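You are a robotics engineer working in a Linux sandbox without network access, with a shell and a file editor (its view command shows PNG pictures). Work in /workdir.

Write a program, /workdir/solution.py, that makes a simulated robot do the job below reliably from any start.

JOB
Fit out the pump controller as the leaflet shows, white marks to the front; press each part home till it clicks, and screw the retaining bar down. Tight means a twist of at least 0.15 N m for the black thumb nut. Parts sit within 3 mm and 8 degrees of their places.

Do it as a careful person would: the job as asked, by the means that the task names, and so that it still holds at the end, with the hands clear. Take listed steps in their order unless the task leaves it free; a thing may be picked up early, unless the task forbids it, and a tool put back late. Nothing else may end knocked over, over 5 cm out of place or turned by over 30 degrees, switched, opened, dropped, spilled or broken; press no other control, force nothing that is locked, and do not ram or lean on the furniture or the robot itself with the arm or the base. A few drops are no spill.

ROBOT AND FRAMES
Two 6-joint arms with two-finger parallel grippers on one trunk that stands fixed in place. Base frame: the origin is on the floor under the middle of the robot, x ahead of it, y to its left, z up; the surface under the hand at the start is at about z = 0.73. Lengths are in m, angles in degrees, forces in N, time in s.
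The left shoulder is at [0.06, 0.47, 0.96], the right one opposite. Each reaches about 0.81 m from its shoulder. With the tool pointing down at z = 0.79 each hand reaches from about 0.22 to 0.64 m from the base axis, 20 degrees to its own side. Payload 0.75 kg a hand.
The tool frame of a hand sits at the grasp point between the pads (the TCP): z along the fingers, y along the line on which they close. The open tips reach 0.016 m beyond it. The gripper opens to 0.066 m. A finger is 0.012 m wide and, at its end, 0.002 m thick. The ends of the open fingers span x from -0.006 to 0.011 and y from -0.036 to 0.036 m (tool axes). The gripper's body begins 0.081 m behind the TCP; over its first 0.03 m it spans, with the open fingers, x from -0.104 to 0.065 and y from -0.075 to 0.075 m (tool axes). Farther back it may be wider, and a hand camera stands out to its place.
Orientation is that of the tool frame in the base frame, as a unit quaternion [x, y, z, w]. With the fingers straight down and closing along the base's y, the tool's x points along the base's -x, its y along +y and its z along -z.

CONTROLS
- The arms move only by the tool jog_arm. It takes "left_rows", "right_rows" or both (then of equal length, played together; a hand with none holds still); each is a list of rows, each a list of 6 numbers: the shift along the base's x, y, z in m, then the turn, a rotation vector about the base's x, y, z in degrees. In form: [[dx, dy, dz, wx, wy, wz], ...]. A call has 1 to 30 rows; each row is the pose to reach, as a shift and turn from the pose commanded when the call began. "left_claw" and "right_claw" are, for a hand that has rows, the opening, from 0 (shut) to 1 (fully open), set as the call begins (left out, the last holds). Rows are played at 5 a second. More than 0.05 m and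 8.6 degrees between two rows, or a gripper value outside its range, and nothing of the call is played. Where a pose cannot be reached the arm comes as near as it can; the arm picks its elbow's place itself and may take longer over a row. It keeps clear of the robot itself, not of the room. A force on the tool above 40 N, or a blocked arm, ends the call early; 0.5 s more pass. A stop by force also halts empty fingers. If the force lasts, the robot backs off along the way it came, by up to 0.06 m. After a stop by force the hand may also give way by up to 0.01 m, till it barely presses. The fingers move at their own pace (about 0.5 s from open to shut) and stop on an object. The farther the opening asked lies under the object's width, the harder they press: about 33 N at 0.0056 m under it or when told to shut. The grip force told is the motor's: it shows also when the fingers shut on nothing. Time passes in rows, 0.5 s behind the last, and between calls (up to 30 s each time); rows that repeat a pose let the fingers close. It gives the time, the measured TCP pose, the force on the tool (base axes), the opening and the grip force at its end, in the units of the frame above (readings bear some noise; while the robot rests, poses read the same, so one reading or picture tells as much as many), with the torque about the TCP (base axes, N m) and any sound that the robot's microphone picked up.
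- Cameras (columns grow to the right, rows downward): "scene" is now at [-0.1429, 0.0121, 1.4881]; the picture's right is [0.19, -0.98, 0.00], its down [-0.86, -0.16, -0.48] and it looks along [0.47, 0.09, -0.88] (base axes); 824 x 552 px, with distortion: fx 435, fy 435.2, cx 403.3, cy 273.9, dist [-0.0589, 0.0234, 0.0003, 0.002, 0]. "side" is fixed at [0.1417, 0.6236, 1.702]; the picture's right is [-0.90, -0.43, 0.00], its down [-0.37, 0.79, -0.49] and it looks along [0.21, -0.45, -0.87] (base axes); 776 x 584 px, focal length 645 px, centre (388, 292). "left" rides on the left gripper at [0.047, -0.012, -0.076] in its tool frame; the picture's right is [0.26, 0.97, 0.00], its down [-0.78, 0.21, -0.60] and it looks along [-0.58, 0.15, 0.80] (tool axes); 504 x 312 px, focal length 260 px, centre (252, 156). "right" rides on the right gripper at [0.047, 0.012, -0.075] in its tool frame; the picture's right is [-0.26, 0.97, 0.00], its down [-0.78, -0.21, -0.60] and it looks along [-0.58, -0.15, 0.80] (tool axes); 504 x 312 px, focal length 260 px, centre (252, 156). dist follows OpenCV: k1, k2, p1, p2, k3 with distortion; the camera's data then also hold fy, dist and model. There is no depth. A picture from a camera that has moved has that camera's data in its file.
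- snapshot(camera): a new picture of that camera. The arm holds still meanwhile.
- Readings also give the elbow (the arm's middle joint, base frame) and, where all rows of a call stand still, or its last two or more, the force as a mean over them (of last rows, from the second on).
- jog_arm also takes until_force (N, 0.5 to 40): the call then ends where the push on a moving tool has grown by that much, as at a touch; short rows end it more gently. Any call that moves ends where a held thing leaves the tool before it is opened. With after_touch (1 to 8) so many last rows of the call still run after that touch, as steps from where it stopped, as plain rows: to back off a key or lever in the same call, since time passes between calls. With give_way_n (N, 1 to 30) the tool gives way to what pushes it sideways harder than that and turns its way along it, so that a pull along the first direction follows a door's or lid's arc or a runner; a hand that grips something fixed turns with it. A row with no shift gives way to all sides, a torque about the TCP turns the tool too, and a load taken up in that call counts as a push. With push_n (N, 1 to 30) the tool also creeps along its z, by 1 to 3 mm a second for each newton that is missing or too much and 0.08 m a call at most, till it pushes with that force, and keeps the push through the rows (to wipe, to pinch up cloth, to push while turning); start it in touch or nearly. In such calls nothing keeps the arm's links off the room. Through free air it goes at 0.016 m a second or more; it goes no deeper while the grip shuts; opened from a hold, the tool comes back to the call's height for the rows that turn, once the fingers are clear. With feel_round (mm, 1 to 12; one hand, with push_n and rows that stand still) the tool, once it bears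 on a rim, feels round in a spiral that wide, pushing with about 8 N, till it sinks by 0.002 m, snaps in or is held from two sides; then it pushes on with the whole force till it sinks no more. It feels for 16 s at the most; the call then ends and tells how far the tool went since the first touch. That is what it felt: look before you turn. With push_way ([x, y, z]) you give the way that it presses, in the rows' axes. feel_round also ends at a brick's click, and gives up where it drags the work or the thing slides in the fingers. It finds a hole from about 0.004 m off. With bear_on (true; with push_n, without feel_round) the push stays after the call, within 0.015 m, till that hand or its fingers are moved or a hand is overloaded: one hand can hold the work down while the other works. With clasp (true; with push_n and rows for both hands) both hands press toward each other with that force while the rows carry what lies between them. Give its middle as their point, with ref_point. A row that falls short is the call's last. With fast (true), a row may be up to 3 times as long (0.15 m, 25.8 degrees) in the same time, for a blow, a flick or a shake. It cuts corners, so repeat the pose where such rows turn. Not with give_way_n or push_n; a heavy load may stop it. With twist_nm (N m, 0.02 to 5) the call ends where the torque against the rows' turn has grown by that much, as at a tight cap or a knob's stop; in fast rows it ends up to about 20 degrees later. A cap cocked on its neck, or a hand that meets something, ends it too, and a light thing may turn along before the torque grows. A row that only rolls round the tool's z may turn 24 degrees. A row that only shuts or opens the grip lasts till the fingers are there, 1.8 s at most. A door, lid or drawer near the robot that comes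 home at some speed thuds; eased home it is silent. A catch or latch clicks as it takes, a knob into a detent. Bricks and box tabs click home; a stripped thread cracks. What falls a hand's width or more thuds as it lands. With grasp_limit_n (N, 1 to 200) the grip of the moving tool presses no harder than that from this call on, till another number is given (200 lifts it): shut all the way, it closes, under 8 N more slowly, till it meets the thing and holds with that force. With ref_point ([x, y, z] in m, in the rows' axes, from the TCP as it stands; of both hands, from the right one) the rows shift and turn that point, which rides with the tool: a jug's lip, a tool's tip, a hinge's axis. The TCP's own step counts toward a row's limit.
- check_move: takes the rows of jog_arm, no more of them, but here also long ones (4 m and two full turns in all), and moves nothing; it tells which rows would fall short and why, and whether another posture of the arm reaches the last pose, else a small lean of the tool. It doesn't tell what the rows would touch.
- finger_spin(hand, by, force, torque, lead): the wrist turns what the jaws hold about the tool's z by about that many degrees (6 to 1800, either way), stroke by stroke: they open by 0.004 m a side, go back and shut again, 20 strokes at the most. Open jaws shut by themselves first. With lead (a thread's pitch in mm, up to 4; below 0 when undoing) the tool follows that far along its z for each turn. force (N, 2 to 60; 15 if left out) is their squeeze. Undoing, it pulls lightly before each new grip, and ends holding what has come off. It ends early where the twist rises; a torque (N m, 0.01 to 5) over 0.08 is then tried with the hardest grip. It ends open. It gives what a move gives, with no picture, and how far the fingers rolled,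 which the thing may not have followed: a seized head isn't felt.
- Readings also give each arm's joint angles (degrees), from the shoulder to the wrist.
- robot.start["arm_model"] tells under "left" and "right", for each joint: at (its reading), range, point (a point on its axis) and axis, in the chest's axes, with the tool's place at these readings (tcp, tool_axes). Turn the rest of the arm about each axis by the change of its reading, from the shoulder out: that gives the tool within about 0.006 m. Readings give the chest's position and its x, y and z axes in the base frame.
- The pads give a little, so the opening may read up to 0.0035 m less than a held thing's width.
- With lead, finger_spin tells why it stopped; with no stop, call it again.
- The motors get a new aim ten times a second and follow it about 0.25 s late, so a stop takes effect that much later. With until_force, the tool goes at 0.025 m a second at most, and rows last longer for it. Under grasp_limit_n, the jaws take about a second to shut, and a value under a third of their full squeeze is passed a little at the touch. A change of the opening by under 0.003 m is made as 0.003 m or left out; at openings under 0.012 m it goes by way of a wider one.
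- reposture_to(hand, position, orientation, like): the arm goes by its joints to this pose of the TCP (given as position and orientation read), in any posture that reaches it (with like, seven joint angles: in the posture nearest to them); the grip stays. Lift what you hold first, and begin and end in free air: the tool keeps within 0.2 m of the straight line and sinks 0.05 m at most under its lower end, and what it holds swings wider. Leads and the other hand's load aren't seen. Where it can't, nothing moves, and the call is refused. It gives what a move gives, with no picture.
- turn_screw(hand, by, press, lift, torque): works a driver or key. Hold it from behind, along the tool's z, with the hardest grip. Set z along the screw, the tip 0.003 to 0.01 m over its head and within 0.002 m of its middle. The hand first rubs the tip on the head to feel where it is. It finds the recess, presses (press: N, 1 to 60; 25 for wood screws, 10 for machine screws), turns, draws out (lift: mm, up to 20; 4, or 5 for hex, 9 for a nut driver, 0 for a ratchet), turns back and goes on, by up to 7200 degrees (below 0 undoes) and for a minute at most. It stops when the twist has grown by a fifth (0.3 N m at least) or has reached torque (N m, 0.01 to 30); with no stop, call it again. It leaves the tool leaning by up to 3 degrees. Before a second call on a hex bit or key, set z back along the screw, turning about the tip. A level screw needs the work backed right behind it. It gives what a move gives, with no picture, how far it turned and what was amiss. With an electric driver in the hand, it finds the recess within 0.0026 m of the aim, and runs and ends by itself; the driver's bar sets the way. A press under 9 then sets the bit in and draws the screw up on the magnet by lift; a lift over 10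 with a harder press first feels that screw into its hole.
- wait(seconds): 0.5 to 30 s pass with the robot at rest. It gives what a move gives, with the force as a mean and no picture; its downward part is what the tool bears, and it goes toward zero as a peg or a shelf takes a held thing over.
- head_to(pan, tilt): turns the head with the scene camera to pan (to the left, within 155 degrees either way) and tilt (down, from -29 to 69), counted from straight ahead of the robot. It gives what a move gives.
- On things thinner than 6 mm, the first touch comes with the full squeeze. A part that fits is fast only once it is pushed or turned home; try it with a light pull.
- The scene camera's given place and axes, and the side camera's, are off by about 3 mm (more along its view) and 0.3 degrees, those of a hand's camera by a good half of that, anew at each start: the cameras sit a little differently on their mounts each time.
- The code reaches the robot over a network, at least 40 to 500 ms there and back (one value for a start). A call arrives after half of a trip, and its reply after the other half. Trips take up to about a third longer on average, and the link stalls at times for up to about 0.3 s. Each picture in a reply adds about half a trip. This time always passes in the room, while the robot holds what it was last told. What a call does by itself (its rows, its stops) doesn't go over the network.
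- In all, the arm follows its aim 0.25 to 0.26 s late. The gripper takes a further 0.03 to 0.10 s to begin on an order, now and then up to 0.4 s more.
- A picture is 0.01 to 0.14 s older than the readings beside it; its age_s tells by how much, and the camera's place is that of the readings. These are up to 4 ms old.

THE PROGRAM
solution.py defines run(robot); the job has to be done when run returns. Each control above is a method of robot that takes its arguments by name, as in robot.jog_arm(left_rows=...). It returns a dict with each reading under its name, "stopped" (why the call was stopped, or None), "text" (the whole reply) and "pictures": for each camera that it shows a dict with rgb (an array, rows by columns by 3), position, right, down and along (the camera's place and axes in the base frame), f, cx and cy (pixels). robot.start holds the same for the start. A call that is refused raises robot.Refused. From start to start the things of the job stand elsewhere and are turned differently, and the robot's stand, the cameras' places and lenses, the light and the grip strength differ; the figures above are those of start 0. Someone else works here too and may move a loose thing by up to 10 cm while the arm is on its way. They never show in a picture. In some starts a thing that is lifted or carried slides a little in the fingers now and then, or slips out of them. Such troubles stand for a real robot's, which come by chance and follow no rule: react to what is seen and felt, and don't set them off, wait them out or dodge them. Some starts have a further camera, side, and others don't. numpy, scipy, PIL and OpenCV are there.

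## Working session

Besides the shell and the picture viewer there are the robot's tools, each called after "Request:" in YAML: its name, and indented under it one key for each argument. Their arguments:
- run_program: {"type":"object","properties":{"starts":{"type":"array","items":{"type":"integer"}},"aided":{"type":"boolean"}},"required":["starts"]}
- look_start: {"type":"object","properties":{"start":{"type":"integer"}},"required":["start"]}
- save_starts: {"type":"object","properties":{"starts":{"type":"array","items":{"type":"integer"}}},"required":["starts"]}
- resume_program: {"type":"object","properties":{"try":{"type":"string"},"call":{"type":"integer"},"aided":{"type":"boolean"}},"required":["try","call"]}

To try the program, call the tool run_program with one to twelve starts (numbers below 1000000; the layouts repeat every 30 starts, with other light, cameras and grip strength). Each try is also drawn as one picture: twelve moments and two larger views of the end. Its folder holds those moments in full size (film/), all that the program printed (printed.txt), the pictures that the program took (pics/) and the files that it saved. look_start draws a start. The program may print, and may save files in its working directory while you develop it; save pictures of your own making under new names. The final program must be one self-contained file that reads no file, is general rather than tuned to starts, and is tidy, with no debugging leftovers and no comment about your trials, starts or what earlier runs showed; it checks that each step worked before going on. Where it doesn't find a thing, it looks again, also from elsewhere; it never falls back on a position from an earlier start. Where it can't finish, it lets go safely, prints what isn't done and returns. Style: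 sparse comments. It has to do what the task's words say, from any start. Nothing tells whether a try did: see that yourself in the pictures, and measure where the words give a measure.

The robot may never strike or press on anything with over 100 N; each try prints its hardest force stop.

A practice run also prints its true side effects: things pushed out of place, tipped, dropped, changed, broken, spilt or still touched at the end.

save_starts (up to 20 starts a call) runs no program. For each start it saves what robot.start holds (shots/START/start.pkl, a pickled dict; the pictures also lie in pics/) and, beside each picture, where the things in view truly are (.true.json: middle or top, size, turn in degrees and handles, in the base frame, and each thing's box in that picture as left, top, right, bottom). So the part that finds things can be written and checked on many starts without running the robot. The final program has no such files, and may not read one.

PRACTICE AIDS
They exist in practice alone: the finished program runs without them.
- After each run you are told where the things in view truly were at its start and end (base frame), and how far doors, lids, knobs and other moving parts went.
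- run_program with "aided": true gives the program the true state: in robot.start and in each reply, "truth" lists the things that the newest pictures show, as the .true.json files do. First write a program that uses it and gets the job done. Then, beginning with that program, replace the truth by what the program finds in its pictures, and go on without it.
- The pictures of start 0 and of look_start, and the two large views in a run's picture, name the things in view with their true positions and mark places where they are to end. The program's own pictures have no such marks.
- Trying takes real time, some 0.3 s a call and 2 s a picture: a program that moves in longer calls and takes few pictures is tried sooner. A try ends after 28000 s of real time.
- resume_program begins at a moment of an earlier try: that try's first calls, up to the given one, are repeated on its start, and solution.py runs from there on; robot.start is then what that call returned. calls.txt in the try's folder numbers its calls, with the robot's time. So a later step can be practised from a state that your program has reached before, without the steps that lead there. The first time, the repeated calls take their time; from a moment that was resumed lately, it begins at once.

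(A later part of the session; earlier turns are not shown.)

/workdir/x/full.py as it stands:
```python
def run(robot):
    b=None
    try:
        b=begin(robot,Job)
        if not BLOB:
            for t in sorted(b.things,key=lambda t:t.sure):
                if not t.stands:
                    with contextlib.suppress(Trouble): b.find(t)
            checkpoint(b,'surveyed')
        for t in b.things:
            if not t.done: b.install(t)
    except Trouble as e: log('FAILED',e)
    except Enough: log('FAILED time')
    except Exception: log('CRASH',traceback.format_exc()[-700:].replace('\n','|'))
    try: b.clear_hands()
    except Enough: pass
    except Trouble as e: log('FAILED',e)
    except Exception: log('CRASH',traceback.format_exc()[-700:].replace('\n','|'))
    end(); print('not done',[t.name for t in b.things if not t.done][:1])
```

```bash
cd /workdir && cat src/find.py src/fallen.py; cat stats.py
```

```text
TABLE_Z = .73


def find_frame(pic):
    """The frame's pose in the base frame and how well it fits, from a picture of the scene camera."""
    x, y = np.meshgrid(np.arange(.1, .9, .004), np.arange(-.7, .7, .004), indexing='ij')
    px = pic.pixels(apply(inv(pic.told), np.stack([x, y, x * 0 + TABLE_Z + .034], -1)))
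    r, g, b = np.moveaxis(pic.sample(px, pic.rgb).astype('f4'), -1, 0)
    green = ((g > 1.25 * r + 4) & (g > 1.12 * b + 4) & pic.shows(px)).astype('f4')
    u, v = np.meshgrid(*[np.arange(-.2, .201, .004)] * 2, indexing='ij')
    guesses = []
    for yaw in range(-45, 46, 5):
        out = (np.abs(np.stack([u, v], -1) @ rot(Z, yaw)[:2, :2]) - [.075, .165]).max(-1)
        match = cv2.filter2D(green, -1, (1. * (out < .02) - 2 * (out < .02) * (out > 0)).astype('f4'), borderType=cv2.BORDER_CONSTANT)
        guesses.append((match.max(), yaw, x.flat[match.argmax()], y.flat[match.argmax()]))
    fits = [best_fit(pic, [(FIXED, inv(pic.told) @ pose([x, y, TABLE_Z + .01], rot(Z, yaw)))], doubt([15, 15, 5], [.3, .3, 3]))
            for _, yaw, x, y in sorted(guesses)[-2:]]
    fit = max(fits, key=lambda f: f.score)
    T = pic.told @ fit.pose
    return pose(T[:3, 3], rot(Z, np.arctan2(T[1, 0], T[0, 0]) / DEG)), fit.score


def seen_from(camera, things):
    return [(model, inv(camera) @ T) for model, T in things]


class Map:
    """A placed picture seen from above, to find where it shows more than the known things."""
    CELL = 2 * MM

    def __init__(self, pic):
        x, y = np.meshgrid(np.arange(-.24, .21, self.CELL), np.arange(-.56, .56, self.CELL), indexing='ij')
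        self.pic, self.points = pic, np.stack([x, y, x * 0 + .012], -1)
        q = apply(inv(pic.place), self.points)
        self.px = pic.pixels(q)
        shown = pic.shows(self.px) & (q[..., 2] > .02)
        due = np.zeros(q.shape, 'f4')
        due[shown] = np.nan_to_num(np.vstack([trace([(pic.fixed, inv(pic.place))], rays)[1] for rays in np.array_split(unit(q[shown]), 8)]))
        tone = np.log(pic.sample(self.px, cv2.GaussianBlur(pic.rgb.astype('f4'), (0, 0), .7)) + 20) - pic.cast
        self.strange = shown * np.clip(norm(tone - np.log(due + 20)) / .5 - 1, 0, .3)
        for colour in BLUE, TABLE, GREEN:
            ground = cv2.erode(np.all(due == colour, -1).astype('u1'), np.ones((3, 3))) > 0
            if ground.any():
                off = tone - np.median(tone[ground], 0)
                around = np.where(ground[..., None], off, rng.normal(size=tone.shape) * .3)
                off -= (cv2.medianBlur(np.clip(around * 128 + 128, 0, 255).astype('u1'), 61) - 128.) / 128
                light = off.mean(-1)
                self.strange[ground] = np.clip(np.hypot(norm(off - light[..., None]) / .11, light / .28) - .6, 0, 1)[ground]
        self.strange[(np.abs(y - .064) < .11) & (np.abs(x - .03) < .11)] *= .3
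        r, g, b = np.moveaxis(tone, -1, 0)
        green, amber, dark, pale = (np.clip(value + .5, 0, 1) for value in (
            (g - np.maximum(r, b) - .18) / .15, (r - b - .6) / .25, (4.7 - tone.max(-1)) / .2, (.27 - np.abs(r - b - .03)) / .15))
        plain = pale * (1 - green)
        self.looks = {'green': (green, 9, .5), 'amber': (amber, 11, .3), 'grey': (plain * (1 - dark), 9, 1.2),
                      'steel': ((1 - green) * (1 - amber) * (1 - .3 * dark), 26, .2), 'black': (dark * plain, 8, 1.2),
                      'card': (1 - plain * (1 - dark), 38, .3), 'bar': (plain * (1 - dark), 60, 0)}

    def blobs(self, look, others, last_seen):
        """The likeliest places of a part with this look."""
        share, radius, apart = self.looks[look]
        share = share * self.strange
        for other in others:
            share = share * (self.pic.sample(self.px, self.pic.cover(other.kind.model, inv(self.pic.place) @ other.pose, 2).astype('u1')) == 0)
        inner, outer = (cv2.GaussianBlur(share.astype('f4'), (0, 0), k * radius * MM / self.CELL) for k in (.55, 1.4))
        match = (inner - apart * outer) * np.clip(1.2 - (np.abs(self.points[..., :2] - [-.03, 0]) - [.165, .44]).max(-1) / .1, .3, 1)
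        tops = np.flatnonzero((match > .06) & (match == cv2.dilate(match, np.ones((radius + 1,) * 2))))
        if last_seen is not None:
            match *= 1 + (norm(self.points - last_seen) < .12)
        return self.points.reshape(-1, 3)[tops[np.argsort(-match.flat[tops])]]


def colour_cast(pic, things):
    """How much brighter each colour of the picture is than that of the model, as a logarithm."""
    px = np.c_[tuple(grid(*[np.linspace(4, n - 5, 40) for n in pic.size]))]
    px = px[pic.shows(px)]
    due = trace(seen_from(pic.place, things), pic.rays(px))[1]
    ground = np.all(due == BLUE, 1) | np.all(due == GREEN, 1)
    return np.median(np.log((pic.sample(px, pic.rgb)[ground] + 20.) / (due[ground] + 20)), 0) if ground.sum() > 25 else np.zeros(3)


def at_centre(kind, T, shift, turn):
    """A covariance in a part's own axes from deviations along and about the board's axes at its centre."""
    return carried(inv(T) @ pose(apply(T, kind.centre)), doubt(shift, turn))


def grounded(pic, kind, T):
    """The pose moved along the line of sight until the part touches the fixed things."""
    poses = shifted(T, np.outer(np.arange(-15, 15, .25) * MM, unit(apply(T, kind.centre) - pic.place[:3, 3])))
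    touching = pic.fixed.distance(apply(poses, kind.skin), MM).min(1) < -.1 * MM
    return poses[touching.argmax() if touching.any() else -1]


def suits(tone, colour):
    """How far tones (logarithms) suit a colour, whatever the shading."""
    off = tone - np.log(colour + 20)
    light = off.mean(-1)
    return np.exp(-.5 * (norm(off - light[..., None]) / .25) ** 2 - .5 * ((light + .15) / .5) ** 4)


def surface(pic, things):
    """The rays, the tones and the due colours of some pixels that show the first thing."""
    px = np.argwhere(pic.cover(*things[0], 0) & ~pic.hidden)[:, ::-1]
    px = px[::len(px) // 900 + 1]
    _, due, _, thing = trace(things, pic.rays(px))
    return pic.rays(px[thing == 0]), np.log(pic.sample(px[thing == 0], pic.rgb) + 20.) - pic.cast, due[thing == 0]


def colour_match(pic, things):
    """How far the visible surfaces of the first thing have their colours."""
    _, tones, due = surface(pic, things)
    if len(due) < 20:
        return 0
    _, which, counts = np.unique(due, axis=0, return_inverse=True, return_counts=True)
    return np.average(suits(tones, due), weights=counts[which.ravel()] ** -.6)


def stands_out(pic, things):
    """Tells whether the first thing suits the picture's colours clearly better than what lies behind it."""
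    rays, tones, due = surface(pic, things)
    return len(due) > 20 and np.mean(suits(tones, due) - suits(tones, np.nan_to_num(trace(things[1:], rays)[1], nan=200))) > .25


def seen_through(pic, things):
    """How well those edges of the fixed things show that the first thing would hide."""
    edges = Outline(pic, things[1:], most=2500)
    weights = edges.weights * (trace(things, pic.rays(edges.px))[3] == 0)
    return weights.any() and pull(*edges.peaks(pic, 2), 0 * weights, .8)[1] @ weights / (weights.sum() + 10)


def part_fit(pic, kind, T, others, spread, spans=None, odd=0):
    """The fit of a part near a pose on the board, with a merit from its edges and its colours."""
    things = seen_from(pic.place, [(kind.model, T)] + others)
    fit = Fit(pic, things, spread, spans=spans) if spans else best_fit(pic, things, spread)
    fit.on_board, fit.colour = pic.place @ fit.pose, colour_match(pic, [(kind.model, fit.pose)] + things[1:])
    sunk = -pic.fixed.distance(apply(fit.on_board, kind.skin), MM).min() / MM
    fit.merit = fit.score + .5 * fit.colour - .003 * fit.surprise - odd - .04 * np.clip(sunk - 1, 0, 8)
    return fit


def rest_fit(pic, kind, T, others):
    """The fit of a part near a pose: standing in the rack, lying as flat as that, or leaning on something."""
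    def fit_near(T, spread, *options):
        return part_fit(pic, kind, T, others, spread + carried(inv(T), pic.spread), *options)

    if kind.racked and T[2, 2] > .9:
        return fit_near(T, doubt([2, .6, .5], [2, .5, .8]))
    flat = fit_near(T, at_centre(kind, T, [3, 3, .3], [.5, .5, 10]), (7, 4, 2.5, 2))
    T = grounded(pic, kind, fit_near(T, at_centre(kind, T, 3, [7, 7, 10]), (7, 4, 2.5)).on_board)
    return max(flat, fit_near(T, at_centre(kind, T, [2, 2, .3], 4), (3, 2), .04), key=lambda f: f.merit)


def refit(pic, kind, T, others):
    """The best fit of a part within a few mm, level, of a pose."""
    return part_fit(pic, kind, T, others, at_centre(kind, T, [2.8, 2.8, .5], [1, 1, 3]) + carried(inv(T), pic.spread))


def flipped_fits(pic, kind, T, others):
    """The fits of a part that lies as T does, but the other way round."""
    lowest = apply(T, kind.model.corners)[:, 2].min()
    return [refit(pic, kind, shifted(T @ flip, Z * (lowest - apply(T @ flip, kind.model.corners)[:, 2].min())), others) for flip in kind.flips]


def right_way(votes, fits):
    """Of a fit and its flipped ones, the one that this and earlier pictures speak for, with the votes counted from it."""
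    votes = votes + [fit.merit for fit in fits]
    best = votes.argmax()
    return fits[best], np.maximum(votes - votes[best], -.6)[np.arange(len(fits)) ^ best]


def locate(pic, kind, point, others):
    """The best fit of a part that is seen about at a point, in any of its resting poses."""
    camera = inv(pic.place)
    place = np.r_[point[:2], max(.5 - GROUND.cast(np.r_[point[:2], .5], -Z[None])[0][0], -.01)]
    blur = float(np.clip(np.round(.0018 * pic.f[0] / norm(apply(camera, place))), 2, 4))
    shifts = np.c_[tuple(grid(*[np.arange(-7, 8) * np.clip(kind.radius / 15, .002, .004)] * 2, [0]))]
    guesses = []
    for R, odd in kind.faces:
        poses = kind.resting(rot(Z, kind.yaws) @ R, place)
        sight = pic.place[:3, 3] - place
        for T in shifted(poses, sight * [1, 1, 0] * (apply(poses[0], kind.centre)[2] - point[2]) / sight[2]):
            edges = Outline(pic, seen_from(pic.place, [(kind.model, T), (GROUND, pose())]), most=60)
            if len(edges.px) > 20:
                px = pic.pixels(apply(camera @ T, edges.points)[:, None] + shifts @ camera[:3, :3].T)
                step = edges.across[:, None] * blur
                r = edges.response(pic.sample(px + step, pic.blurred(blur)) - pic.sample(px - step, pic.blurred(blur)))
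                score = edges.weights @ np.where(pic.shows(px), r / (r + 25), .15) / edges.weights.sum()
                guesses.append((score.max() - odd / 2, odd, shifted(T, shifts[score.argmax()])))
    fits = [(rest_fit(pic, kind, T, others), odd) for _, odd, T in sorted(guesses, key=lambda g: -g[0])[:10]]
    return max(fits, key=lambda f: f[0].merit - f[1], default=[None])[0]


def read_rack(pic, cards):
    """Gives each card the place in the rack, and the way round, whose colours suit it best."""
    stands = cards[0].stands
    suits = np.array([[max(colour_match(pic, seen_from(pic.place, [(card.kind.model, T @ pose(R=rot(X, lean))), (FIXED, pose())]
                                                       + [(card.kind.model, S) for S in stands[::2] if gap_between(S, T)[0] > 1]))
                           for lean in (-1.5, 1.5)) for T in stands] for card in cards]).reshape(len(cards), -1, 2)
    for card, slot in zip(*linear_sum_assignment(-suits.max(2))):
        cards[card].pose = stands[2 * slot + suits[card, slot].argmax()]


class Witness:
    """A placed picture that tells how much better a part, in some poses, explains its colours than the known things do."""

    def __init__(self, pic, kind, others):
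        self.pic, self.kind = pic, kind
        px = np.stack(np.meshgrid(*[np.arange(0, n, 2) for n in pic.size]), -1)
        parts = [trace(seen_from(pic.place, others), rays)[:2] for rays in np.array_split(pic.rays(px.reshape(-1, 2)), 8)]
        depth, due = (np.concatenate(part) for part in zip(*parts))
        tone = np.log(pic.sample(px, cv2.GaussianBlur(pic.rgb.astype('f4'), (0, 0), .8)) + 20) - pic.cast
        known = cv2.dilate(np.nan_to_num(suits(tone, due.reshape(tone.shape)), nan=1), np.ones((2, 2)))
        self.gains = np.array([np.log((suits(tone, colour) + .1) / (known + .1)) * pic.shows(px) for colour in kind.model.colours], 'f4')
        self.depth = depth.reshape(known.shape)

    def gain(self, q, solid, gains):
        i, j = (np.clip(np.rint(k / 2), 0, n - 1).astype('i4') for k, n in zip(self.pic.pixels(q).T[::-1], self.depth.shape))
        return gains[solid, i.T, j.T] * (norm(q) < self.depth[i.T, j.T] + .004)

    def spots(self, points, solid):
        """How much the picture speaks for a solid of the part being at each of some points."""
        return self.gain(apply(inv(self.pic.place), points), solid, cv2.GaussianBlur(np.maximum(self.gains[solid], 0), (0, 0), 2)[None].repeat(solid + 1, 0))

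    def support(self, T):
        ways, points, solids, weights = self.kind.aspects
        T = inv(self.pic.place) @ T
        view = (np.einsum('nk,nkj->nj', -apply(T, self.kind.centre), T[:, :3, :3]) @ ways.T).argmax(1)
        return (self.gain(apply(T.astype('f4'), points[view]), solids[view], self.gains) * weights[view]).sum(1)


def rough_poses(witnesses, kind, near):
    """Different poses, of any tilt, that best explain the colours of some pictures."""
    anchor = np.array(kind.grips[0][1]) * MM
    solid = kind.model.cast(anchor + Y, -Y[None])[1][0]
    points = near + np.c_[tuple(grid(*[np.arange(-.16, .16, .005)] * 2, np.arange(0, .19, .005)))]
    odds = np.sum([np.sqrt(w.spots(points, solid)) for w in witnesses], 0) ** 8 + 1e-9
    T = pose(points[rng.choice(len(points), 40000, p=odds / odds.sum(dtype='f8'))], Rotation.random(40000, rng).as_matrix())

    def support(T):
        T = T @ pose(-anchor)
        sunk = np.maximum(-.012 - apply(T, kind.model.corners)[..., 2].min(-1), 0)
        return np.concatenate([sum(w.support(some) for w in witnesses) for some in np.array_split(T, len(T) // 4000 + 1)]) - sunk / MM

    score = support(T)
    for count, size in (400, 1), (300, .7), (200, .5), (120, .35), (80, .25), (80, .15):
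        T = T[np.argsort(-score)[:count], None] @ screw(rng.normal(size=(count, 40, 6)) * np.repeat([5 * MM, 14 * DEG], 3) * size * (np.arange(40) > 0)[:, None])
        score = support(T.reshape(-1, 4, 4)).reshape(count, -1)
        T, score = T[np.arange(count), score.argmax(1)], score.max(1)
    chosen = []
    for S in T[np.argsort(-score)] @ pose(-anchor):
        if all(norm(apply(S, kind.model.corners) - apply(other, kind.model.corners)).max() > .15 * kind.radius for other in chosen):
            chosen.append(S)
    return chosen[:12]


def joint_fit(pics, kind, T, others):
    """The merit and the pose of a part fitted to some pictures one after the other."""
    for shift, turn, spans in (2, 3, None), (1, 1.5, (3, 2)):
        spread, merits, weights = at_centre(kind, T, shift, turn), [], []
        for pic in pics:
            fit = part_fit(pic, kind, T, others, spread + carried(inv(T), pic.spread), spans)
            T, spread = fit.on_board, inv(inv(spread) + inv(fit.noise + carried(inv(T), pic.spread)))
            merits.append(fit.merit)
            weights.append(np.sqrt(fit.length + 1))
    through = np.mean([seen_through(pic, seen_from(pic.place, [(kind.model, T)] + others)) for pic in pics])
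    return np.average(merits, weights=weights) - max(through - .25, 0), T


def fallen_pose(pics, kind, near, others):
    """The merit and the pose of a part that has fallen near a point and may lie anyhow."""
    poses = rough_poses([Witness(pic, kind, others) for pic in pics], kind, near)
    fits = [joint_fit(pics, kind, T, others) for T in poses]
    best = max(fits, key=lambda f: f[0])[1]
    return max(fits + [joint_fit(pics, kind, best @ flip, others) for flip in kind.flips], key=lambda f: f[0])
import sys,re,glob,collections
for run in sorted(glob.glob(f'runs/{sys.argv[1]}_start*')):
    out=[];c=collections.Counter();t0=0
    try: L=open(run+'/log.txt').read().split('\n')
    except FileNotFoundError: continue
    for l in L:
        m=re.match(r'\s*(\d+)\s+(\d+)\s+(.*)',l)
        if not m: continue
        s=m[3]
        for k,p in (('p','picked True'),('x','picked False'),('F',r'IN (False|0)'),('f','feel'),('k','POKED'),('S','stopped.*(40 N|blocked)'),('L','stopped.*left the tool'),('B','BACK OFF [^N]'),('n','confirm.* False'),('r','confirm.*ROUGH'),('Z','FLIPPED'),('s',r'study.*moved ([3-9]|\d\d)')):
            if re.search(p,s) and (k in 'Zsnr' or re.match(p,s)): c[k]+=1
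        if s.startswith(('## point done','## point end','## point surv')):
            w=s.split()[3] if 'done' in s else s.split()[2]
            out.append(w[:4]+':'+''.join(k+(str(n) if n>1 else '') for k,n in c.items())); c.clear()
    print(run[5:],' '.join(out),m[2] if m else L[-2].split()[1])
```

```bash
cd /workdir && cp -r src old/src_053 && python build.py x/dev.py x/full.py; du -sh runs; df -h . | tail -1
```

```text
2240 lines
5.5G	runs
/dev/vda        252G  7.2G   74G   9% /
```

Request:
run_program:
  starts: [79,80,82,83,84,86,93,96,111,70,71,91]

```text
start 79: the program ran to its end; ended at 1627 s after 655 calls; force stops 0; side effects: none; picture: runs/054_start79/film.png
truly, at the start (base frame, m): retaining bar middle [0.287, 0.31, 0.756], turned -90.0 degrees; red plug-in card middle [0.417, 0.264, 0.793], turned -90.0 degrees; yellow plug-in card middle [0.417, 0.399, 0.793], turned -90.0 degrees; blue plug-in card middle [0.417, 0.311, 0.793], turned 90.0 degrees; black plug-in card middle [0.417, 0.219, 0.793], turned -90.0 degrees; orange plug-in card middle [0.417, 0.354, 0.793], turned -90.0 degrees; supply module middle [0.371, -0.391, 0.76], turned 170.0 degrees; amber relay middle [0.327, -0.253, 0.75], turned 42.0 degrees; amber relay middle [0.432, -0.346, 0.75], turned 87.0 degrees; green terminal plug middle [0.375, -0.191, 0.748], turned 165.0 degrees; grey terminal plug middle [0.329, -0.325, 0.748], turned -81.0 degrees; black thumb nut middle [0.251, -0.222, 0.747], turned 149.0 degrees; black thumb nut middle [0.248, -0.145, 0.747], turned -107.0 degrees; controller frame middle [0.392, 0.0, 0.807], turned -90.0 degrees; controller kit board middle [0.362, 0.0, 0.745], turned -90.0 degrees; controller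 leaflet middle [0.707, 0.228, 0.863], turned -90.0 degrees
truly, at the end (base frame, m): retaining bar middle [0.431, 0.064, 0.859], turned 90.0 degrees; red plug-in card middle [0.392, 0.128, 0.819], turned -90.0 degrees; yellow plug-in card middle [0.392, 0.096, 0.819], turned -90.0 degrees; blue plug-in card middle [0.392, 0.064, 0.819], turned -90.0 degrees; black plug-in card middle [0.392, 0.032, 0.819], turned -90.0 degrees; orange plug-in card middle [0.392, 0.0, 0.819], turned -90.0 degrees; supply module middle [0.421, -0.08, 0.798], turned -90.0 degrees; amber relay middle [0.444, -0.142, 0.788], turned -90.0 degrees; amber relay middle [0.393, -0.142, 0.788], turned -90.0 degrees; green terminal plug middle [0.337, -0.075, 0.779], turned -91.0 degrees; grey terminal plug middle [0.338, -0.135, 0.779], turned -90.0 degrees; black thumb nut middle [0.251, -0.222, 0.747], turned 149.0 degrees; black thumb nut middle [0.248, -0.145, 0.747], turned -107.0 degrees
655 calls 3587 s
not done ['left thumb nut']

start 80: the program ran to its end; ended at 1440 s after 762 calls; force stops 0; side effects: none; picture: runs/054_start80/film.png
truly, at the start (base frame, m): retaining bar middle [0.287, 0.31, 0.756], turned -90.0 degrees; red plug-in card middle [0.417, 0.264, 0.793], turned -90.0 degrees; yellow plug-in card middle [0.417, 0.399, 0.793], turned -90.0 degrees; blue plug-in card middle [0.417, 0.311, 0.793], turned 90.0 degrees; black plug-in card middle [0.417, 0.219, 0.793], turned -90.0 degrees; orange plug-in card middle [0.417, 0.354, 0.793], turned -90.0 degrees; supply module middle [0.491, -0.404, 0.76], turned -1.0 degrees; amber relay middle [0.414, -0.269, 0.75], turned -91.0 degrees; amber relay middle [0.297, -0.256, 0.75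], turned 61.0 degrees; green terminal plug middle [0.253, -0.083, 0.748], turned 136.0 degrees; grey terminal plug middle [0.283, -0.308, 0.748], turned 124.0 degrees; black thumb nut middle [0.35, -0.253, 0.747], turned -55.0 degrees; black thumb nut middle [0.305, -0.21, 0.747], turned -30.0 degrees; controller frame middle [0.392, 0.0, 0.807], turned -90.0 degrees; controller kit board middle [0.362, 0.0, 0.745], turned -90.0 degrees; controller leaflet middle [0.707, 0.228, 0.863], turned -90.0 degrees
truly, at the end (base frame, m): retaining bar middle [0.43, 0.066, 0.859], turned 90.0 degrees; red plug-in card middle [0.391, 0.129, 0.819], turned -90.0 degrees; yellow plug-in card middle [0.392, 0.097, 0.819], turned -90.0 degrees; blue plug-in card middle [0.392, 0.065, 0.819], turned -90.0 degrees; black plug-in card middle [0.392, 0.033, 0.819], turned -90.0 degrees; orange plug-in card middle [0.392, 0.001, 0.819], turned -90.0 degrees; supply module middle [0.421, -0.079, 0.798], turned -90.0 degrees; amber relay middle [0.393, -0.141, 0.787], turned -89.0 degrees; amber relay middle [0.445, -0.141, 0.787], turned -89.0 degrees; green terminal plug middle [0.338, -0.074, 0.779], turned -89.0 degrees; grey terminal plug middle [0.338, -0.135, 0.779], turned -90.0 degrees; black thumb nut middle [0.43, 0.157, 0.87], turned -81.0 degrees; black thumb nut middle [0.431, -0.027, 0.87], turned -38.0 degrees; controller frame middle [0.392, 0.001, 0.807], turned -90.0 degrees; controller kit board middle [0.362, 0.001, 0.745], turned -90.0 degrees; controller leaflet middle [0.707, 0.228, 0.863], turned -90.0 degrees
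762 calls 2710 s
not done []

start 82: the program ran to its end; ended at 1070 s after 552 calls; force stops 0; side effects: none; picture: runs/054_start82/film.png
truly, at the start (base frame, m): retaining bar middle [0.287, 0.41, 0.756], turned -90.0 degrees; red plug-in card middle [0.417, 0.364, 0.793], turned -90.0 degrees; yellow plug-in card middle [0.417, 0.499, 0.793], turned -90.0 degrees; blue plug-in card middle [0.417, 0.411, 0.793], turned 90.0 degrees; black plug-in card middle [0.417, 0.319, 0.793], turned -90.0 degrees; orange plug-in card middle [0.417, 0.454, 0.793], turned -90.0 degrees; supply module middle [0.422, -0.348, 0.759], turned -90.0 degrees; amber relay middle [0.322, -0.231, 0.75], turned -165.0 degrees; amber relay middle [0.313, -0.104, 0.75], turned 130.0 degrees; green terminal plug middle [0.399, -0.1, 0.748], turned 5.0 degrees; grey terminal plug middle [0.335, -0.159, 0.748], turned -171.0 degrees; black thumb nut middle [0.254, -0.083, 0.747], turned 167.0 degrees; black thumb nut middle [0.249, -0.145, 0.747], turned 154.0 degrees; controller frame middle [0.392, 0.1, 0.807], turned -90.0 degrees; controller kit board middle [0.362, 0.1, 0.745], turned -90.0 degrees
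truly, at the end (base frame, m): retaining bar middle [0.423, 0.156, 0.863], turned -90.0 degrees; red plug-in card middle [0.392, 0.229, 0.819], turned -90.0 degrees; yellow plug-in card middle [0.392, 0.197, 0.819], turned -90.0 degrees; blue plug-in card middle [0.392, 0.165, 0.819], turned -90.0 degrees; black plug-in card middle [0.392, 0.133, 0.819], turned -90.0 degrees; orange plug-in card middle [0.392, 0.101, 0.819], turned -90.0 degrees; supply module middle [0.42, 0.02, 0.798], turned -90.0 degrees; amber relay middle [0.444, -0.042, 0.788], turned -90.0 degrees; amber relay middle [0.392, -0.042, 0.788], turned -90.0 degrees; green terminal plug middle [0.337, 0.025, 0.779], turned -89.0 degrees; grey terminal plug middle [0.337, -0.035, 0.779], turned -89.0 degrees; black thumb nut middle [0.254, -0.083, 0.747], turned 167.0 degrees; black thumb nut middle [0.249, -0.145, 0.747], turned 154.0 degrees
552 calls 1996 s
not done ['retaining bar']

start 83: the program ran to its end; ended at 1359 s after 701 calls; force stops 0; side effects: none; picture: runs/054_start83/film.png
truly, at the start (base frame, m): retaining bar middle [0.287, 0.51, 0.756], turned -90.0 degrees; red plug-in card middle [0.417, 0.464, 0.793], turned -90.0 degrees; yellow plug-in card middle [0.417, 0.599, 0.793], turned -90.0 degrees; blue plug-in card middle [0.417, 0.511, 0.793], turned 90.0 degrees; black plug-in card middle [0.417, 0.419, 0.793], turned -90.0 degrees; orange plug-in card middle [0.417, 0.554, 0.793], turned -90.0 degrees; supply module middle [0.291, -0.221, 0.76], turned -35.0 degrees; amber relay middle [0.439, -0.037, 0.762], turned 39.0 degrees; amber relay middle [0.245, -0.102, 0.75], turned -49.0 degrees; green terminal plug middle [0.271, 0.054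, 0.748], turned 80.0 degrees; grey terminal plug middle [0.277, 0.134, 0.748], turned -48.0 degrees; black thumb nut middle [0.299, -0.086, 0.747], turned -32.0 degrees; black thumb nut middle [0.242, -0.038, 0.747], turned -143.0 degrees; controller frame middle [0.392, 0.2, 0.807], turned -90.0 degrees; controller kit board middle [0.362, 0.2, 0.745], turned -90.0 degrees
truly, at the end (base frame, m): retaining bar middle [0.43, 0.265, 0.859], turned 90.0 degrees; red plug-in card middle [0.391, 0.328, 0.819], turned -90.0 degrees; yellow plug-in card middle [0.392, 0.296, 0.82], turned -90.0 degrees; blue plug-in card middle [0.391, 0.264, 0.819], turned -90.0 degrees; black plug-in card middle [0.391, 0.232, 0.819], turned -90.0 degrees; orange plug-in card middle [0.391, 0.2, 0.819], turned -90.0 degrees; supply module middle [0.419, 0.12, 0.797], turned -91.0 degrees; amber relay middle [0.391, 0.059, 0.788], turned -90.0 degrees; amber relay middle [0.443, 0.058, 0.787], turned -91.0 degrees; green terminal plug middle [0.336, 0.125, 0.779], turned -90.0 degrees; grey terminal plug middle [0.336, 0.065, 0.779], turned -90.0 degrees; black thumb nut middle [0.429, 0.356, 0.87], turned -54.0 degrees; black thumb nut middle [0.429, 0.172, 0.87], turned -169.0 degrees; controller frame middle [0.391, 0.2, 0.807], turned -90.0 degrees; controller kit board middle [0.361, 0.2, 0.745], turned -90.0 degrees
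701 calls 2566 s
not done []

start 84: the program ran to its end; ended at 2282 s after 868 calls; force stops 0; side effects: none; picture: runs/054_start84/film.png
truly, at the start (base frame, m): retaining bar middle [0.287, 0.46, 0.756], turned -90.0 degrees; red plug-in card middle [0.417, 0.414, 0.793], turned -90.0 degrees; yellow plug-in card middle [0.417, 0.549, 0.793], turned -90.0 degrees; blue plug-in card middle [0.417, 0.461, 0.793], turned 90.0 degrees; black plug-in card middle [0.417, 0.369, 0.793], turned -90.0 degrees; orange plug-in card middle [0.417, 0.504, 0.793], turned -90.0 degrees; supply module middle [0.343, -0.27, 0.76], turned -50.0 degrees; amber relay middle [0.242, 0.007, 0.75], turned -169.0 degrees; amber relay middle [0.452, -0.155, 0.762], turned 0.0 degrees; green terminal plug middle [0.369, -0.203, 0.748], turned 80.0 degrees; grey terminal plug middle [0.404, -0.077, 0.748], turned -177.0 degrees; black thumb nut middle [0.334, -0.125, 0.747], turned 115.0 degrees; black thumb nut middle [0.27, -0.175, 0.747], turned 59.0 degrees; controller frame middle [0.392, 0.15, 0.807], turned -90.0 degrees; controller kit board middle [0.362, 0.15, 0.745], turned -90.0 degrees; controller leaflet middle [0.707, 0.378, 0.863], turned -90.0 degrees
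truly, at the end (base frame, m): retaining bar middle [0.287, 0.46, 0.756], turned -90.0 degrees; red plug-in card middle [0.392, 0.277, 0.819], turned -90.0 degrees; yellow plug-in card middle [0.391, 0.246, 0.819], turned -90.0 degrees; blue plug-in card middle [0.391, 0.214, 0.819], turned -90.0 degrees; black plug-in card middle [0.392, 0.182, 0.819], turned -90.0 degrees; orange plug-in card middle [0.412, 0.441, 0.766], turned -94.0 degrees; supply module middle [0.419, 0.07, 0.798], turned -90.0 degrees; amber relay middle [0.442, 0.008, 0.788], turned -90.0 degrees; amber relay middle [0.39, 0.008, 0.789], turned -90.0 degrees; green terminal plug middle [0.336, 0.075, 0.779], turned -90.0 degrees; grey terminal plug middle [0.336, 0.015, 0.779], turned -90.0 degrees; black thumb nut middle [0.334, -0.125, 0.747], turned 115.0 degrees; black thumb nut middle [0.27, -0.175, 0.747], turned 59.0 degrees; controller frame middle [0.391, 0.15, 0.807], turned -90.0 degrees; controller kit board middle [0.362, 0.15, 0.745], turned -90.0 degrees
868 calls 4061 s
not done ['orange card']

start 86: the program ran to its end; ended at 1377 s after 696 calls; force stops 3, the hardest at 57 N; side effects: none; picture: runs/054_start86/film.png
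truly, at the start (base frame, m): retaining bar middle [0.287, 0.31, 0.756], turned -90.0 degrees; red plug-in card middle [0.417, 0.264, 0.793], turned -90.0 degrees; yellow plug-in card middle [0.417, 0.399, 0.793], turned -90.0 degrees; blue plug-in card middle [0.417, 0.311, 0.793], turned 90.0 degrees; black plug-in card middle [0.417, 0.219, 0.793], turned -90.0 degrees; orange plug-in card middle [0.417, 0.354, 0.793], turned -90.0 degrees; supply module middle [0.45, -0.461, 0.756], turned -90.0 degrees; amber relay middle [0.263, -0.021, 0.75], turned 156.0 degrees; amber relay middle [0.413, -0.325, 0.75], turned 38.0 degrees; green terminal plug middle [0.289, -0.332, 0.748], turned -13.0 degrees; grey terminal plug middle [0.339, -0.214, 0.748], turned -18.0 degrees; black thumb nut middle [0.343, -0.284, 0.747], turned 116.0 degrees; black thumb nut middle [0.259, -0.23, 0.747], turned -28.0 degrees; controller frame middle [0.392, 0.0, 0.807], turned -90.0 degrees; controller kit board middle [0.362, 0.0, 0.745], turned -90.0 degrees; controller leaflet middle [0.707, 0.228, 0.863], turned -90.0 degrees
truly, at the end (base frame, m): retaining bar middle [0.43, 0.063, 0.859], turned 90.0 degrees; red plug-in card middle [0.391, 0.126, 0.819], turned -89.0 degrees; yellow plug-in card middle [0.392, 0.094, 0.819], turned -90.0 degrees; blue plug-in card middle [0.392, 0.062, 0.819], turned -89.0 degrees; black plug-in card middle [0.392, 0.03, 0.819], turned -90.0 degrees; orange plug-in card middle [0.392, -0.002, 0.819], turned -89.0 degrees; supply module middle [0.421, -0.082, 0.798], turned -89.0 degrees; amber relay middle [0.445, -0.144, 0.787], turned -89.0 degrees; amber relay middle [0.393, -0.144, 0.788], turned -89.0 degrees; green terminal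 plug middle [0.338, -0.077, 0.779], turned -90.0 degrees; grey terminal plug middle [0.338, -0.138, 0.779], turned -91.0 degrees; black thumb nut middle [0.429, 0.154, 0.87], turned 95.0 degrees; black thumb nut middle [0.43, -0.03, 0.87], turned -55.0 degrees
696 calls 2608 s
not done []

start 93: the program ran to its end; ended at 2688 s after 1567 calls; force stops 0; side effects: none; picture: runs/054_start93/film.png
truly, at the start (base frame, m): retaining bar middle [0.487, 0.31, 0.756], turned -90.0 degrees; red plug-in card middle [0.617, 0.264, 0.793], turned -90.0 degrees; yellow plug-in card middle [0.617, 0.399, 0.793], turned -90.0 degrees; blue plug-in card middle [0.617, 0.311, 0.793], turned 90.0 degrees; black plug-in card middle [0.617, 0.219, 0.793], turned -90.0 degrees; orange plug-in card middle [0.617, 0.354, 0.793], turned -90.0 degrees; supply module middle [0.679, -0.381, 0.772], turned -64.0 degrees; amber relay middle [0.619, -0.247, 0.75], turned -77.0 degrees; amber relay middle [0.549, -0.248, 0.75], turned 151.0 degrees; green terminal plug middle [0.478, -0.088, 0.748], turned 124.0 degrees; grey terminal plug middle [0.439, -0.289, 0.748], turned -85.0 degrees; black thumb nut middle [0.505, -0.318, 0.747], turned -96.0 degrees; black thumb nut middle [0.564, -0.35, 0.747], turned -34.0 degrees; controller kit board middle [0.562, 0.0, 0.745], turned -90.0 degrees; controller frame middle [0.592, 0.0, 0.807], turned -90.0 degrees
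truly, at the end (base frame, m): retaining bar middle [0.633, 0.065, 0.859], turned -91.0 degrees; red plug-in card middle [0.595, 0.128, 0.819], turned -90.0 degrees; yellow plug-in card middle [0.595, 0.096, 0.819], turned -90.0 degrees; blue plug-in card middle [0.595, 0.064, 0.819], turned -90.0 degrees; black plug-in card middle [0.594, 0.032, 0.819], turned -90.0 degrees; orange plug-in card middle [0.594, 0.0, 0.819], turned -90.0 degrees; supply module middle [0.622, -0.08, 0.798], turned -90.0 degrees; amber relay middle [0.594, -0.142, 0.787], turned -90.0 degrees; amber relay middle [0.646, -0.142, 0.787], turned -90.0 degrees; green terminal plug middle [0.539, -0.075, 0.779], turned -90.0 degrees; grey terminal plug middle [0.539, -0.135, 0.779], turned -90.0 degrees; black thumb nut middle [0.633, 0.156, 0.87], turned -119.0 degrees; black thumb nut middle [0.632, -0.028, 0.87], turned -68.0 degrees
1567 calls 5057 s
not done []

start 96: the program ran to its end; ended at 2985 s after 1546 calls; force stops 0; side effects: none; picture: runs/054_start96/film.png
truly, at the start (base frame, m): retaining bar middle [0.487, 0.31, 0.756], turned -90.0 degrees; red plug-in card middle [0.617, 0.264, 0.793], turned -90.0 degrees; yellow plug-in card middle [0.617, 0.399, 0.793], turned -90.0 degrees; blue plug-in card middle [0.617, 0.311, 0.793], turned 90.0 degrees; black plug-in card middle [0.617, 0.219, 0.793], turned -90.0 degrees; orange plug-in card middle [0.617, 0.354, 0.793], turned -90.0 degrees; supply module middle [0.725, -0.41, 0.76], turned 16.0 degrees; amber relay middle [0.5, -0.226, 0.75], turned 20.0 degrees; amber relay middle [0.61, -0.287, 0.75], turned 85.0 degrees; green terminal plug middle [0.551, -0.355, 0.748], turned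 168.0 degrees; grey terminal plug middle [0.487, -0.297, 0.748], turned -66.0 degrees; black thumb nut middle [0.508, -0.354, 0.747], turned -101.0 degrees; black thumb nut middle [0.467, -0.06, 0.747], turned 96.0 degrees; controller kit board middle [0.562, 0.0, 0.745], turned -90.0 degrees; controller frame middle [0.592, 0.0, 0.807], turned -90.0 degrees
truly, at the end (base frame, m): retaining bar middle [0.63, 0.064, 0.859], turned -90.0 degrees; red plug-in card middle [0.592, 0.128, 0.819], turned -90.0 degrees; yellow plug-in card middle [0.592, 0.096, 0.819], turned -90.0 degrees; blue plug-in card middle [0.592, 0.064, 0.819], turned -90.0 degrees; black plug-in card middle [0.592, 0.032, 0.819], turned -90.0 degrees; orange plug-in card middle [0.592, 0.0, 0.819], turned -90.0 degrees; supply module middle [0.621, -0.08, 0.798], turned -90.0 degrees; amber relay middle [0.645, -0.142, 0.787], turned -89.0 degrees; amber relay middle [0.593, -0.143, 0.788], turned -90.0 degrees; green terminal plug middle [0.538, -0.075, 0.779], turned -90.0 degrees; grey terminal plug middle [0.538, -0.136, 0.779], turned -89.0 degrees; black thumb nut middle [0.63, 0.156, 0.87], turned -131.0 degrees; black thumb nut middle [0.631, -0.028, 0.87], turned 23.0 degrees
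1546 calls 5389 s
not done []

start 111: the program ran to its end; ended at 2707 s after 1608 calls; force stops 2, the hardest at 40 N; side effects: none; picture: runs/054_start111/film.png
truly, at the start (base frame, m): retaining bar middle [0.487, 0.31, 0.756], turned -90.0 degrees; red plug-in card middle [0.617, 0.264, 0.793], turned -90.0 degrees; yellow plug-in card middle [0.617, 0.399, 0.793], turned -90.0 degrees; blue plug-in card middle [0.617, 0.311, 0.793], turned 90.0 degrees; black plug-in card middle [0.617, 0.219, 0.793], turned -90.0 degrees; orange plug-in card middle [0.617, 0.354, 0.793], turned -90.0 degrees; supply module middle [0.47, -0.396, 0.76], turned -20.0 degrees; amber relay middle [0.474, -0.186, 0.75], turned -148.0 degrees; amber relay middle [0.556, -0.312, 0.75], turned -28.0 degrees; green terminal plug middle [0.454, -0.253, 0.748], turned -85.0 degrees; grey terminal plug middle [0.619, -0.252, 0.748], turned -180.0 degrees; black thumb nut middle [0.535, -0.247, 0.747], turned 45.0 degrees; black thumb nut middle [0.453, -0.033, 0.747], turned -101.0 degrees; controller kit board middle [0.562, 0.0, 0.745], turned -90.0 degrees; controller frame middle [0.592, 0.0, 0.807], turned -90.0 degrees
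truly, at the end (base frame, m): retaining bar middle [0.633, 0.061, 0.859], turned -91.0 degrees; red plug-in card middle [0.596, 0.125, 0.819], turned -91.0 degrees; yellow plug-in card middle [0.596, 0.093, 0.819], turned -91.0 degrees; blue plug-in card middle [0.595, 0.061, 0.819], turned -91.0 degrees; black plug-in card middle [0.595, 0.029, 0.819], turned -91.0 degrees; orange plug-in card middle [0.594, -0.003, 0.819], turned -91.0 degrees; supply module middle [0.621, -0.084, 0.798], turned -91.0 degrees; amber relay middle [0.644, -0.146, 0.787], turned -90.0 degrees; amber relay middle [0.592, -0.145, 0.787], turned -90.0 degrees; green terminal plug middle [0.538, -0.077, 0.779], turned -91.0 degrees; grey terminal plug middle [0.537, -0.137, 0.779], turned -91.0 degrees; black thumb nut middle [0.635, 0.152, 0.87], turned 13.0 degrees; black thumb nut middle [0.632, -0.032, 0.87], turned 159.0 degrees
1608 calls 5260 s
not done []

start 70: the program ran to its end; ended at 1986 s after 876 calls; force stops 0; side effects: none; picture: runs/054_start70/film.png
truly, at the start (base frame, m): retaining bar middle [0.337, 0.31, 0.756], turned -90.0 degrees; red plug-in card middle [0.467, 0.264, 0.793], turned -90.0 degrees; yellow plug-in card middle [0.467, 0.399, 0.793], turned -90.0 degrees; blue plug-in card middle [0.467, 0.311, 0.793], turned 90.0 degrees; black plug-in card middle [0.467, 0.219, 0.793], turned -90.0 degrees; orange plug-in card middle [0.467, 0.354, 0.793], turned -90.0 degrees; supply module middle [0.566, -0.398, 0.76], turned -63.0 degrees; amber relay middle [0.333, -0.334, 0.75], turned -87.0 degrees; amber relay middle [0.455, -0.282, 0.75], turned -1.0 degrees; green terminal plug middle [0.308, -0.035, 0.748],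 turned -177.0 degrees; grey terminal plug middle [0.395, -0.29, 0.748], turned -12.0 degrees; black thumb nut middle [0.367, -0.238, 0.747], turned 178.0 degrees; black thumb nut middle [0.328, -0.213, 0.747], turned 165.0 degrees; controller frame middle [0.442, 0.0, 0.807], turned -90.0 degrees; controller kit board middle [0.412, 0.0, 0.745], turned -90.0 degrees
truly, at the end (base frame, m): retaining bar middle [0.477, 0.067, 0.859], turned 91.0 degrees; red plug-in card middle [0.438, 0.129, 0.819], turned -89.0 degrees; yellow plug-in card middle [0.438, 0.097, 0.819], turned -89.0 degrees; blue plug-in card middle [0.439, 0.065, 0.819], turned -89.0 degrees; black plug-in card middle [0.439, 0.033, 0.819], turned -89.0 degrees; orange plug-in card middle [0.44, 0.001, 0.819], turned -89.0 degrees; supply module middle [0.469, -0.078, 0.798], turned -89.0 degrees; amber relay middle [0.442, -0.141, 0.788], turned -90.0 degrees; amber relay middle [0.494, -0.14, 0.788], turned -90.0 degrees; green terminal plug middle [0.386, -0.074, 0.779], turned -89.0 degrees; grey terminal plug middle [0.387, -0.135, 0.779], turned -89.0 degrees; black thumb nut middle [0.476, 0.158, 0.87], turned -179.0 degrees; black thumb nut middle [0.478, -0.026, 0.87], turned 140.0 degrees
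876 calls 3554 s
not done []

start 71: the program ran to its end; ended at 1744 s after 803 calls; force stops 1, the hardest at 40 N; side effects: none; picture: runs/054_start71/film.png
truly, at the start (base frame, m): retaining bar middle [0.387, 0.31, 0.756], turned -90.0 degrees; red plug-in card middle [0.517, 0.264, 0.793], turned -90.0 degrees; yellow plug-in card middle [0.517, 0.399, 0.793], turned -90.0 degrees; blue plug-in card middle [0.517, 0.311, 0.793], turned 90.0 degrees; black plug-in card middle [0.517, 0.219, 0.793], turned -90.0 degrees; orange plug-in card middle [0.517, 0.354, 0.793], turned -90.0 degrees; supply module middle [0.513, -0.421, 0.772], turned -96.0 degrees; amber relay middle [0.343, -0.254, 0.75], turned 82.0 degrees; amber relay middle [0.427, -0.249, 0.75], turned 141.0 degrees; green terminal plug middle [0.341, -0.197, 0.748], turned -75.0 degrees; grey terminal plug middle [0.423, -0.316, 0.748], turned -81.0 degrees; black thumb nut middle [0.379, -0.14, 0.747], turned -104.0 degrees; black thumb nut middle [0.546, -0.205, 0.747], turned 101.0 degrees; controller frame middle [0.492, 0.0, 0.807], turned -90.0 degrees; controller kit board middle [0.462, 0.0, 0.745], turned -90.0 degrees
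truly, at the end (base frame, m): retaining bar middle [0.526, 0.066, 0.859], turned -88.0 degrees; red plug-in card middle [0.487, 0.128, 0.819], turned -88.0 degrees; yellow plug-in card middle [0.488, 0.096, 0.819], turned -88.0 degrees; blue plug-in card middle [0.489, 0.064, 0.819], turned -88.0 degrees; black plug-in card middle [0.49, 0.032, 0.819], turned -88.0 degrees; orange plug-in card middle [0.491, 0.0, 0.819], turned -88.0 degrees; supply module middle [0.522, -0.079, 0.798], turned -88.0 degrees; amber relay middle [0.497, -0.142, 0.787], turned -88.0 degrees; amber relay middle [0.549, -0.14, 0.787], turned -88.0 degrees; green terminal plug middle [0.439, -0.077, 0.779], turned -88.0 degrees; grey terminal plug middle [0.441, -0.137, 0.779], turned -87.0 degrees; black thumb nut middle [0.531, -0.027, 0.87], turned -127.0 degrees; black thumb nut middle [0.524, 0.157, 0.87], turned 78.0 degrees
803 calls 3325 s
not done []

start 91: the program ran to its end; ended at 1835 s after 918 calls; force stops 0; side effects: none; picture: runs/054_start91/film.png
truly, at the start (base frame, m): retaining bar middle [0.387, 0.31, 0.756], turned -90.0 degrees; red plug-in card middle [0.517, 0.264, 0.793], turned -90.0 degrees; yellow plug-in card middle [0.517, 0.399, 0.793], turned -90.0 degrees; blue plug-in card middle [0.517, 0.311, 0.793], turned 90.0 degrees; black plug-in card middle [0.517, 0.219, 0.793], turned -90.0 degrees; orange plug-in card middle [0.517, 0.354, 0.793], turned -90.0 degrees; supply module middle [0.472, -0.413, 0.76], turned 73.0 degrees; amber relay middle [0.389, -0.328, 0.75], turned -80.0 degrees; amber relay middle [0.504, -0.234, 0.75], turned 171.0 degrees; green terminal plug middle [0.352, -0.019, 0.748], turned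 -84.0 degrees; grey terminal plug middle [0.545, -0.33, 0.748], turned -169.0 degrees; black thumb nut middle [0.366, -0.177, 0.747], turned -131.0 degrees; black thumb nut middle [0.435, -0.25, 0.747], turned -130.0 degrees; controller frame middle [0.492, 0.0, 0.807], turned -90.0 degrees; controller kit board middle [0.462, 0.0, 0.745], turned -90.0 degrees
truly, at the end (base frame, m): retaining bar middle [0.525, 0.068, 0.859], turned 91.0 degrees; red plug-in card middle [0.486, 0.13, 0.819], turned -89.0 degrees; yellow plug-in card middle [0.487, 0.098, 0.819], turned -89.0 degrees; blue plug-in card middle [0.488, 0.066, 0.819], turned -89.0 degrees; black plug-in card middle [0.488, 0.034, 0.819], turned -89.0 degrees; orange plug-in card middle [0.489, 0.002, 0.819], turned -89.0 degrees; supply module middle [0.519, -0.077, 0.798], turned -89.0 degrees; amber relay middle [0.544, -0.138, 0.788], turned -88.0 degrees; amber relay middle [0.492, -0.139, 0.788], turned -89.0 degrees; green terminal plug middle [0.436, -0.074, 0.779], turned -88.0 degrees; grey terminal plug middle [0.437, -0.134, 0.779], turned -88.0 degrees; black thumb nut middle [0.528, -0.025, 0.87], turned -154.0 degrees; black thumb nut middle [0.524, 0.159, 0.87], turned -166.0 degrees
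918 calls 3500 s
not done []
```

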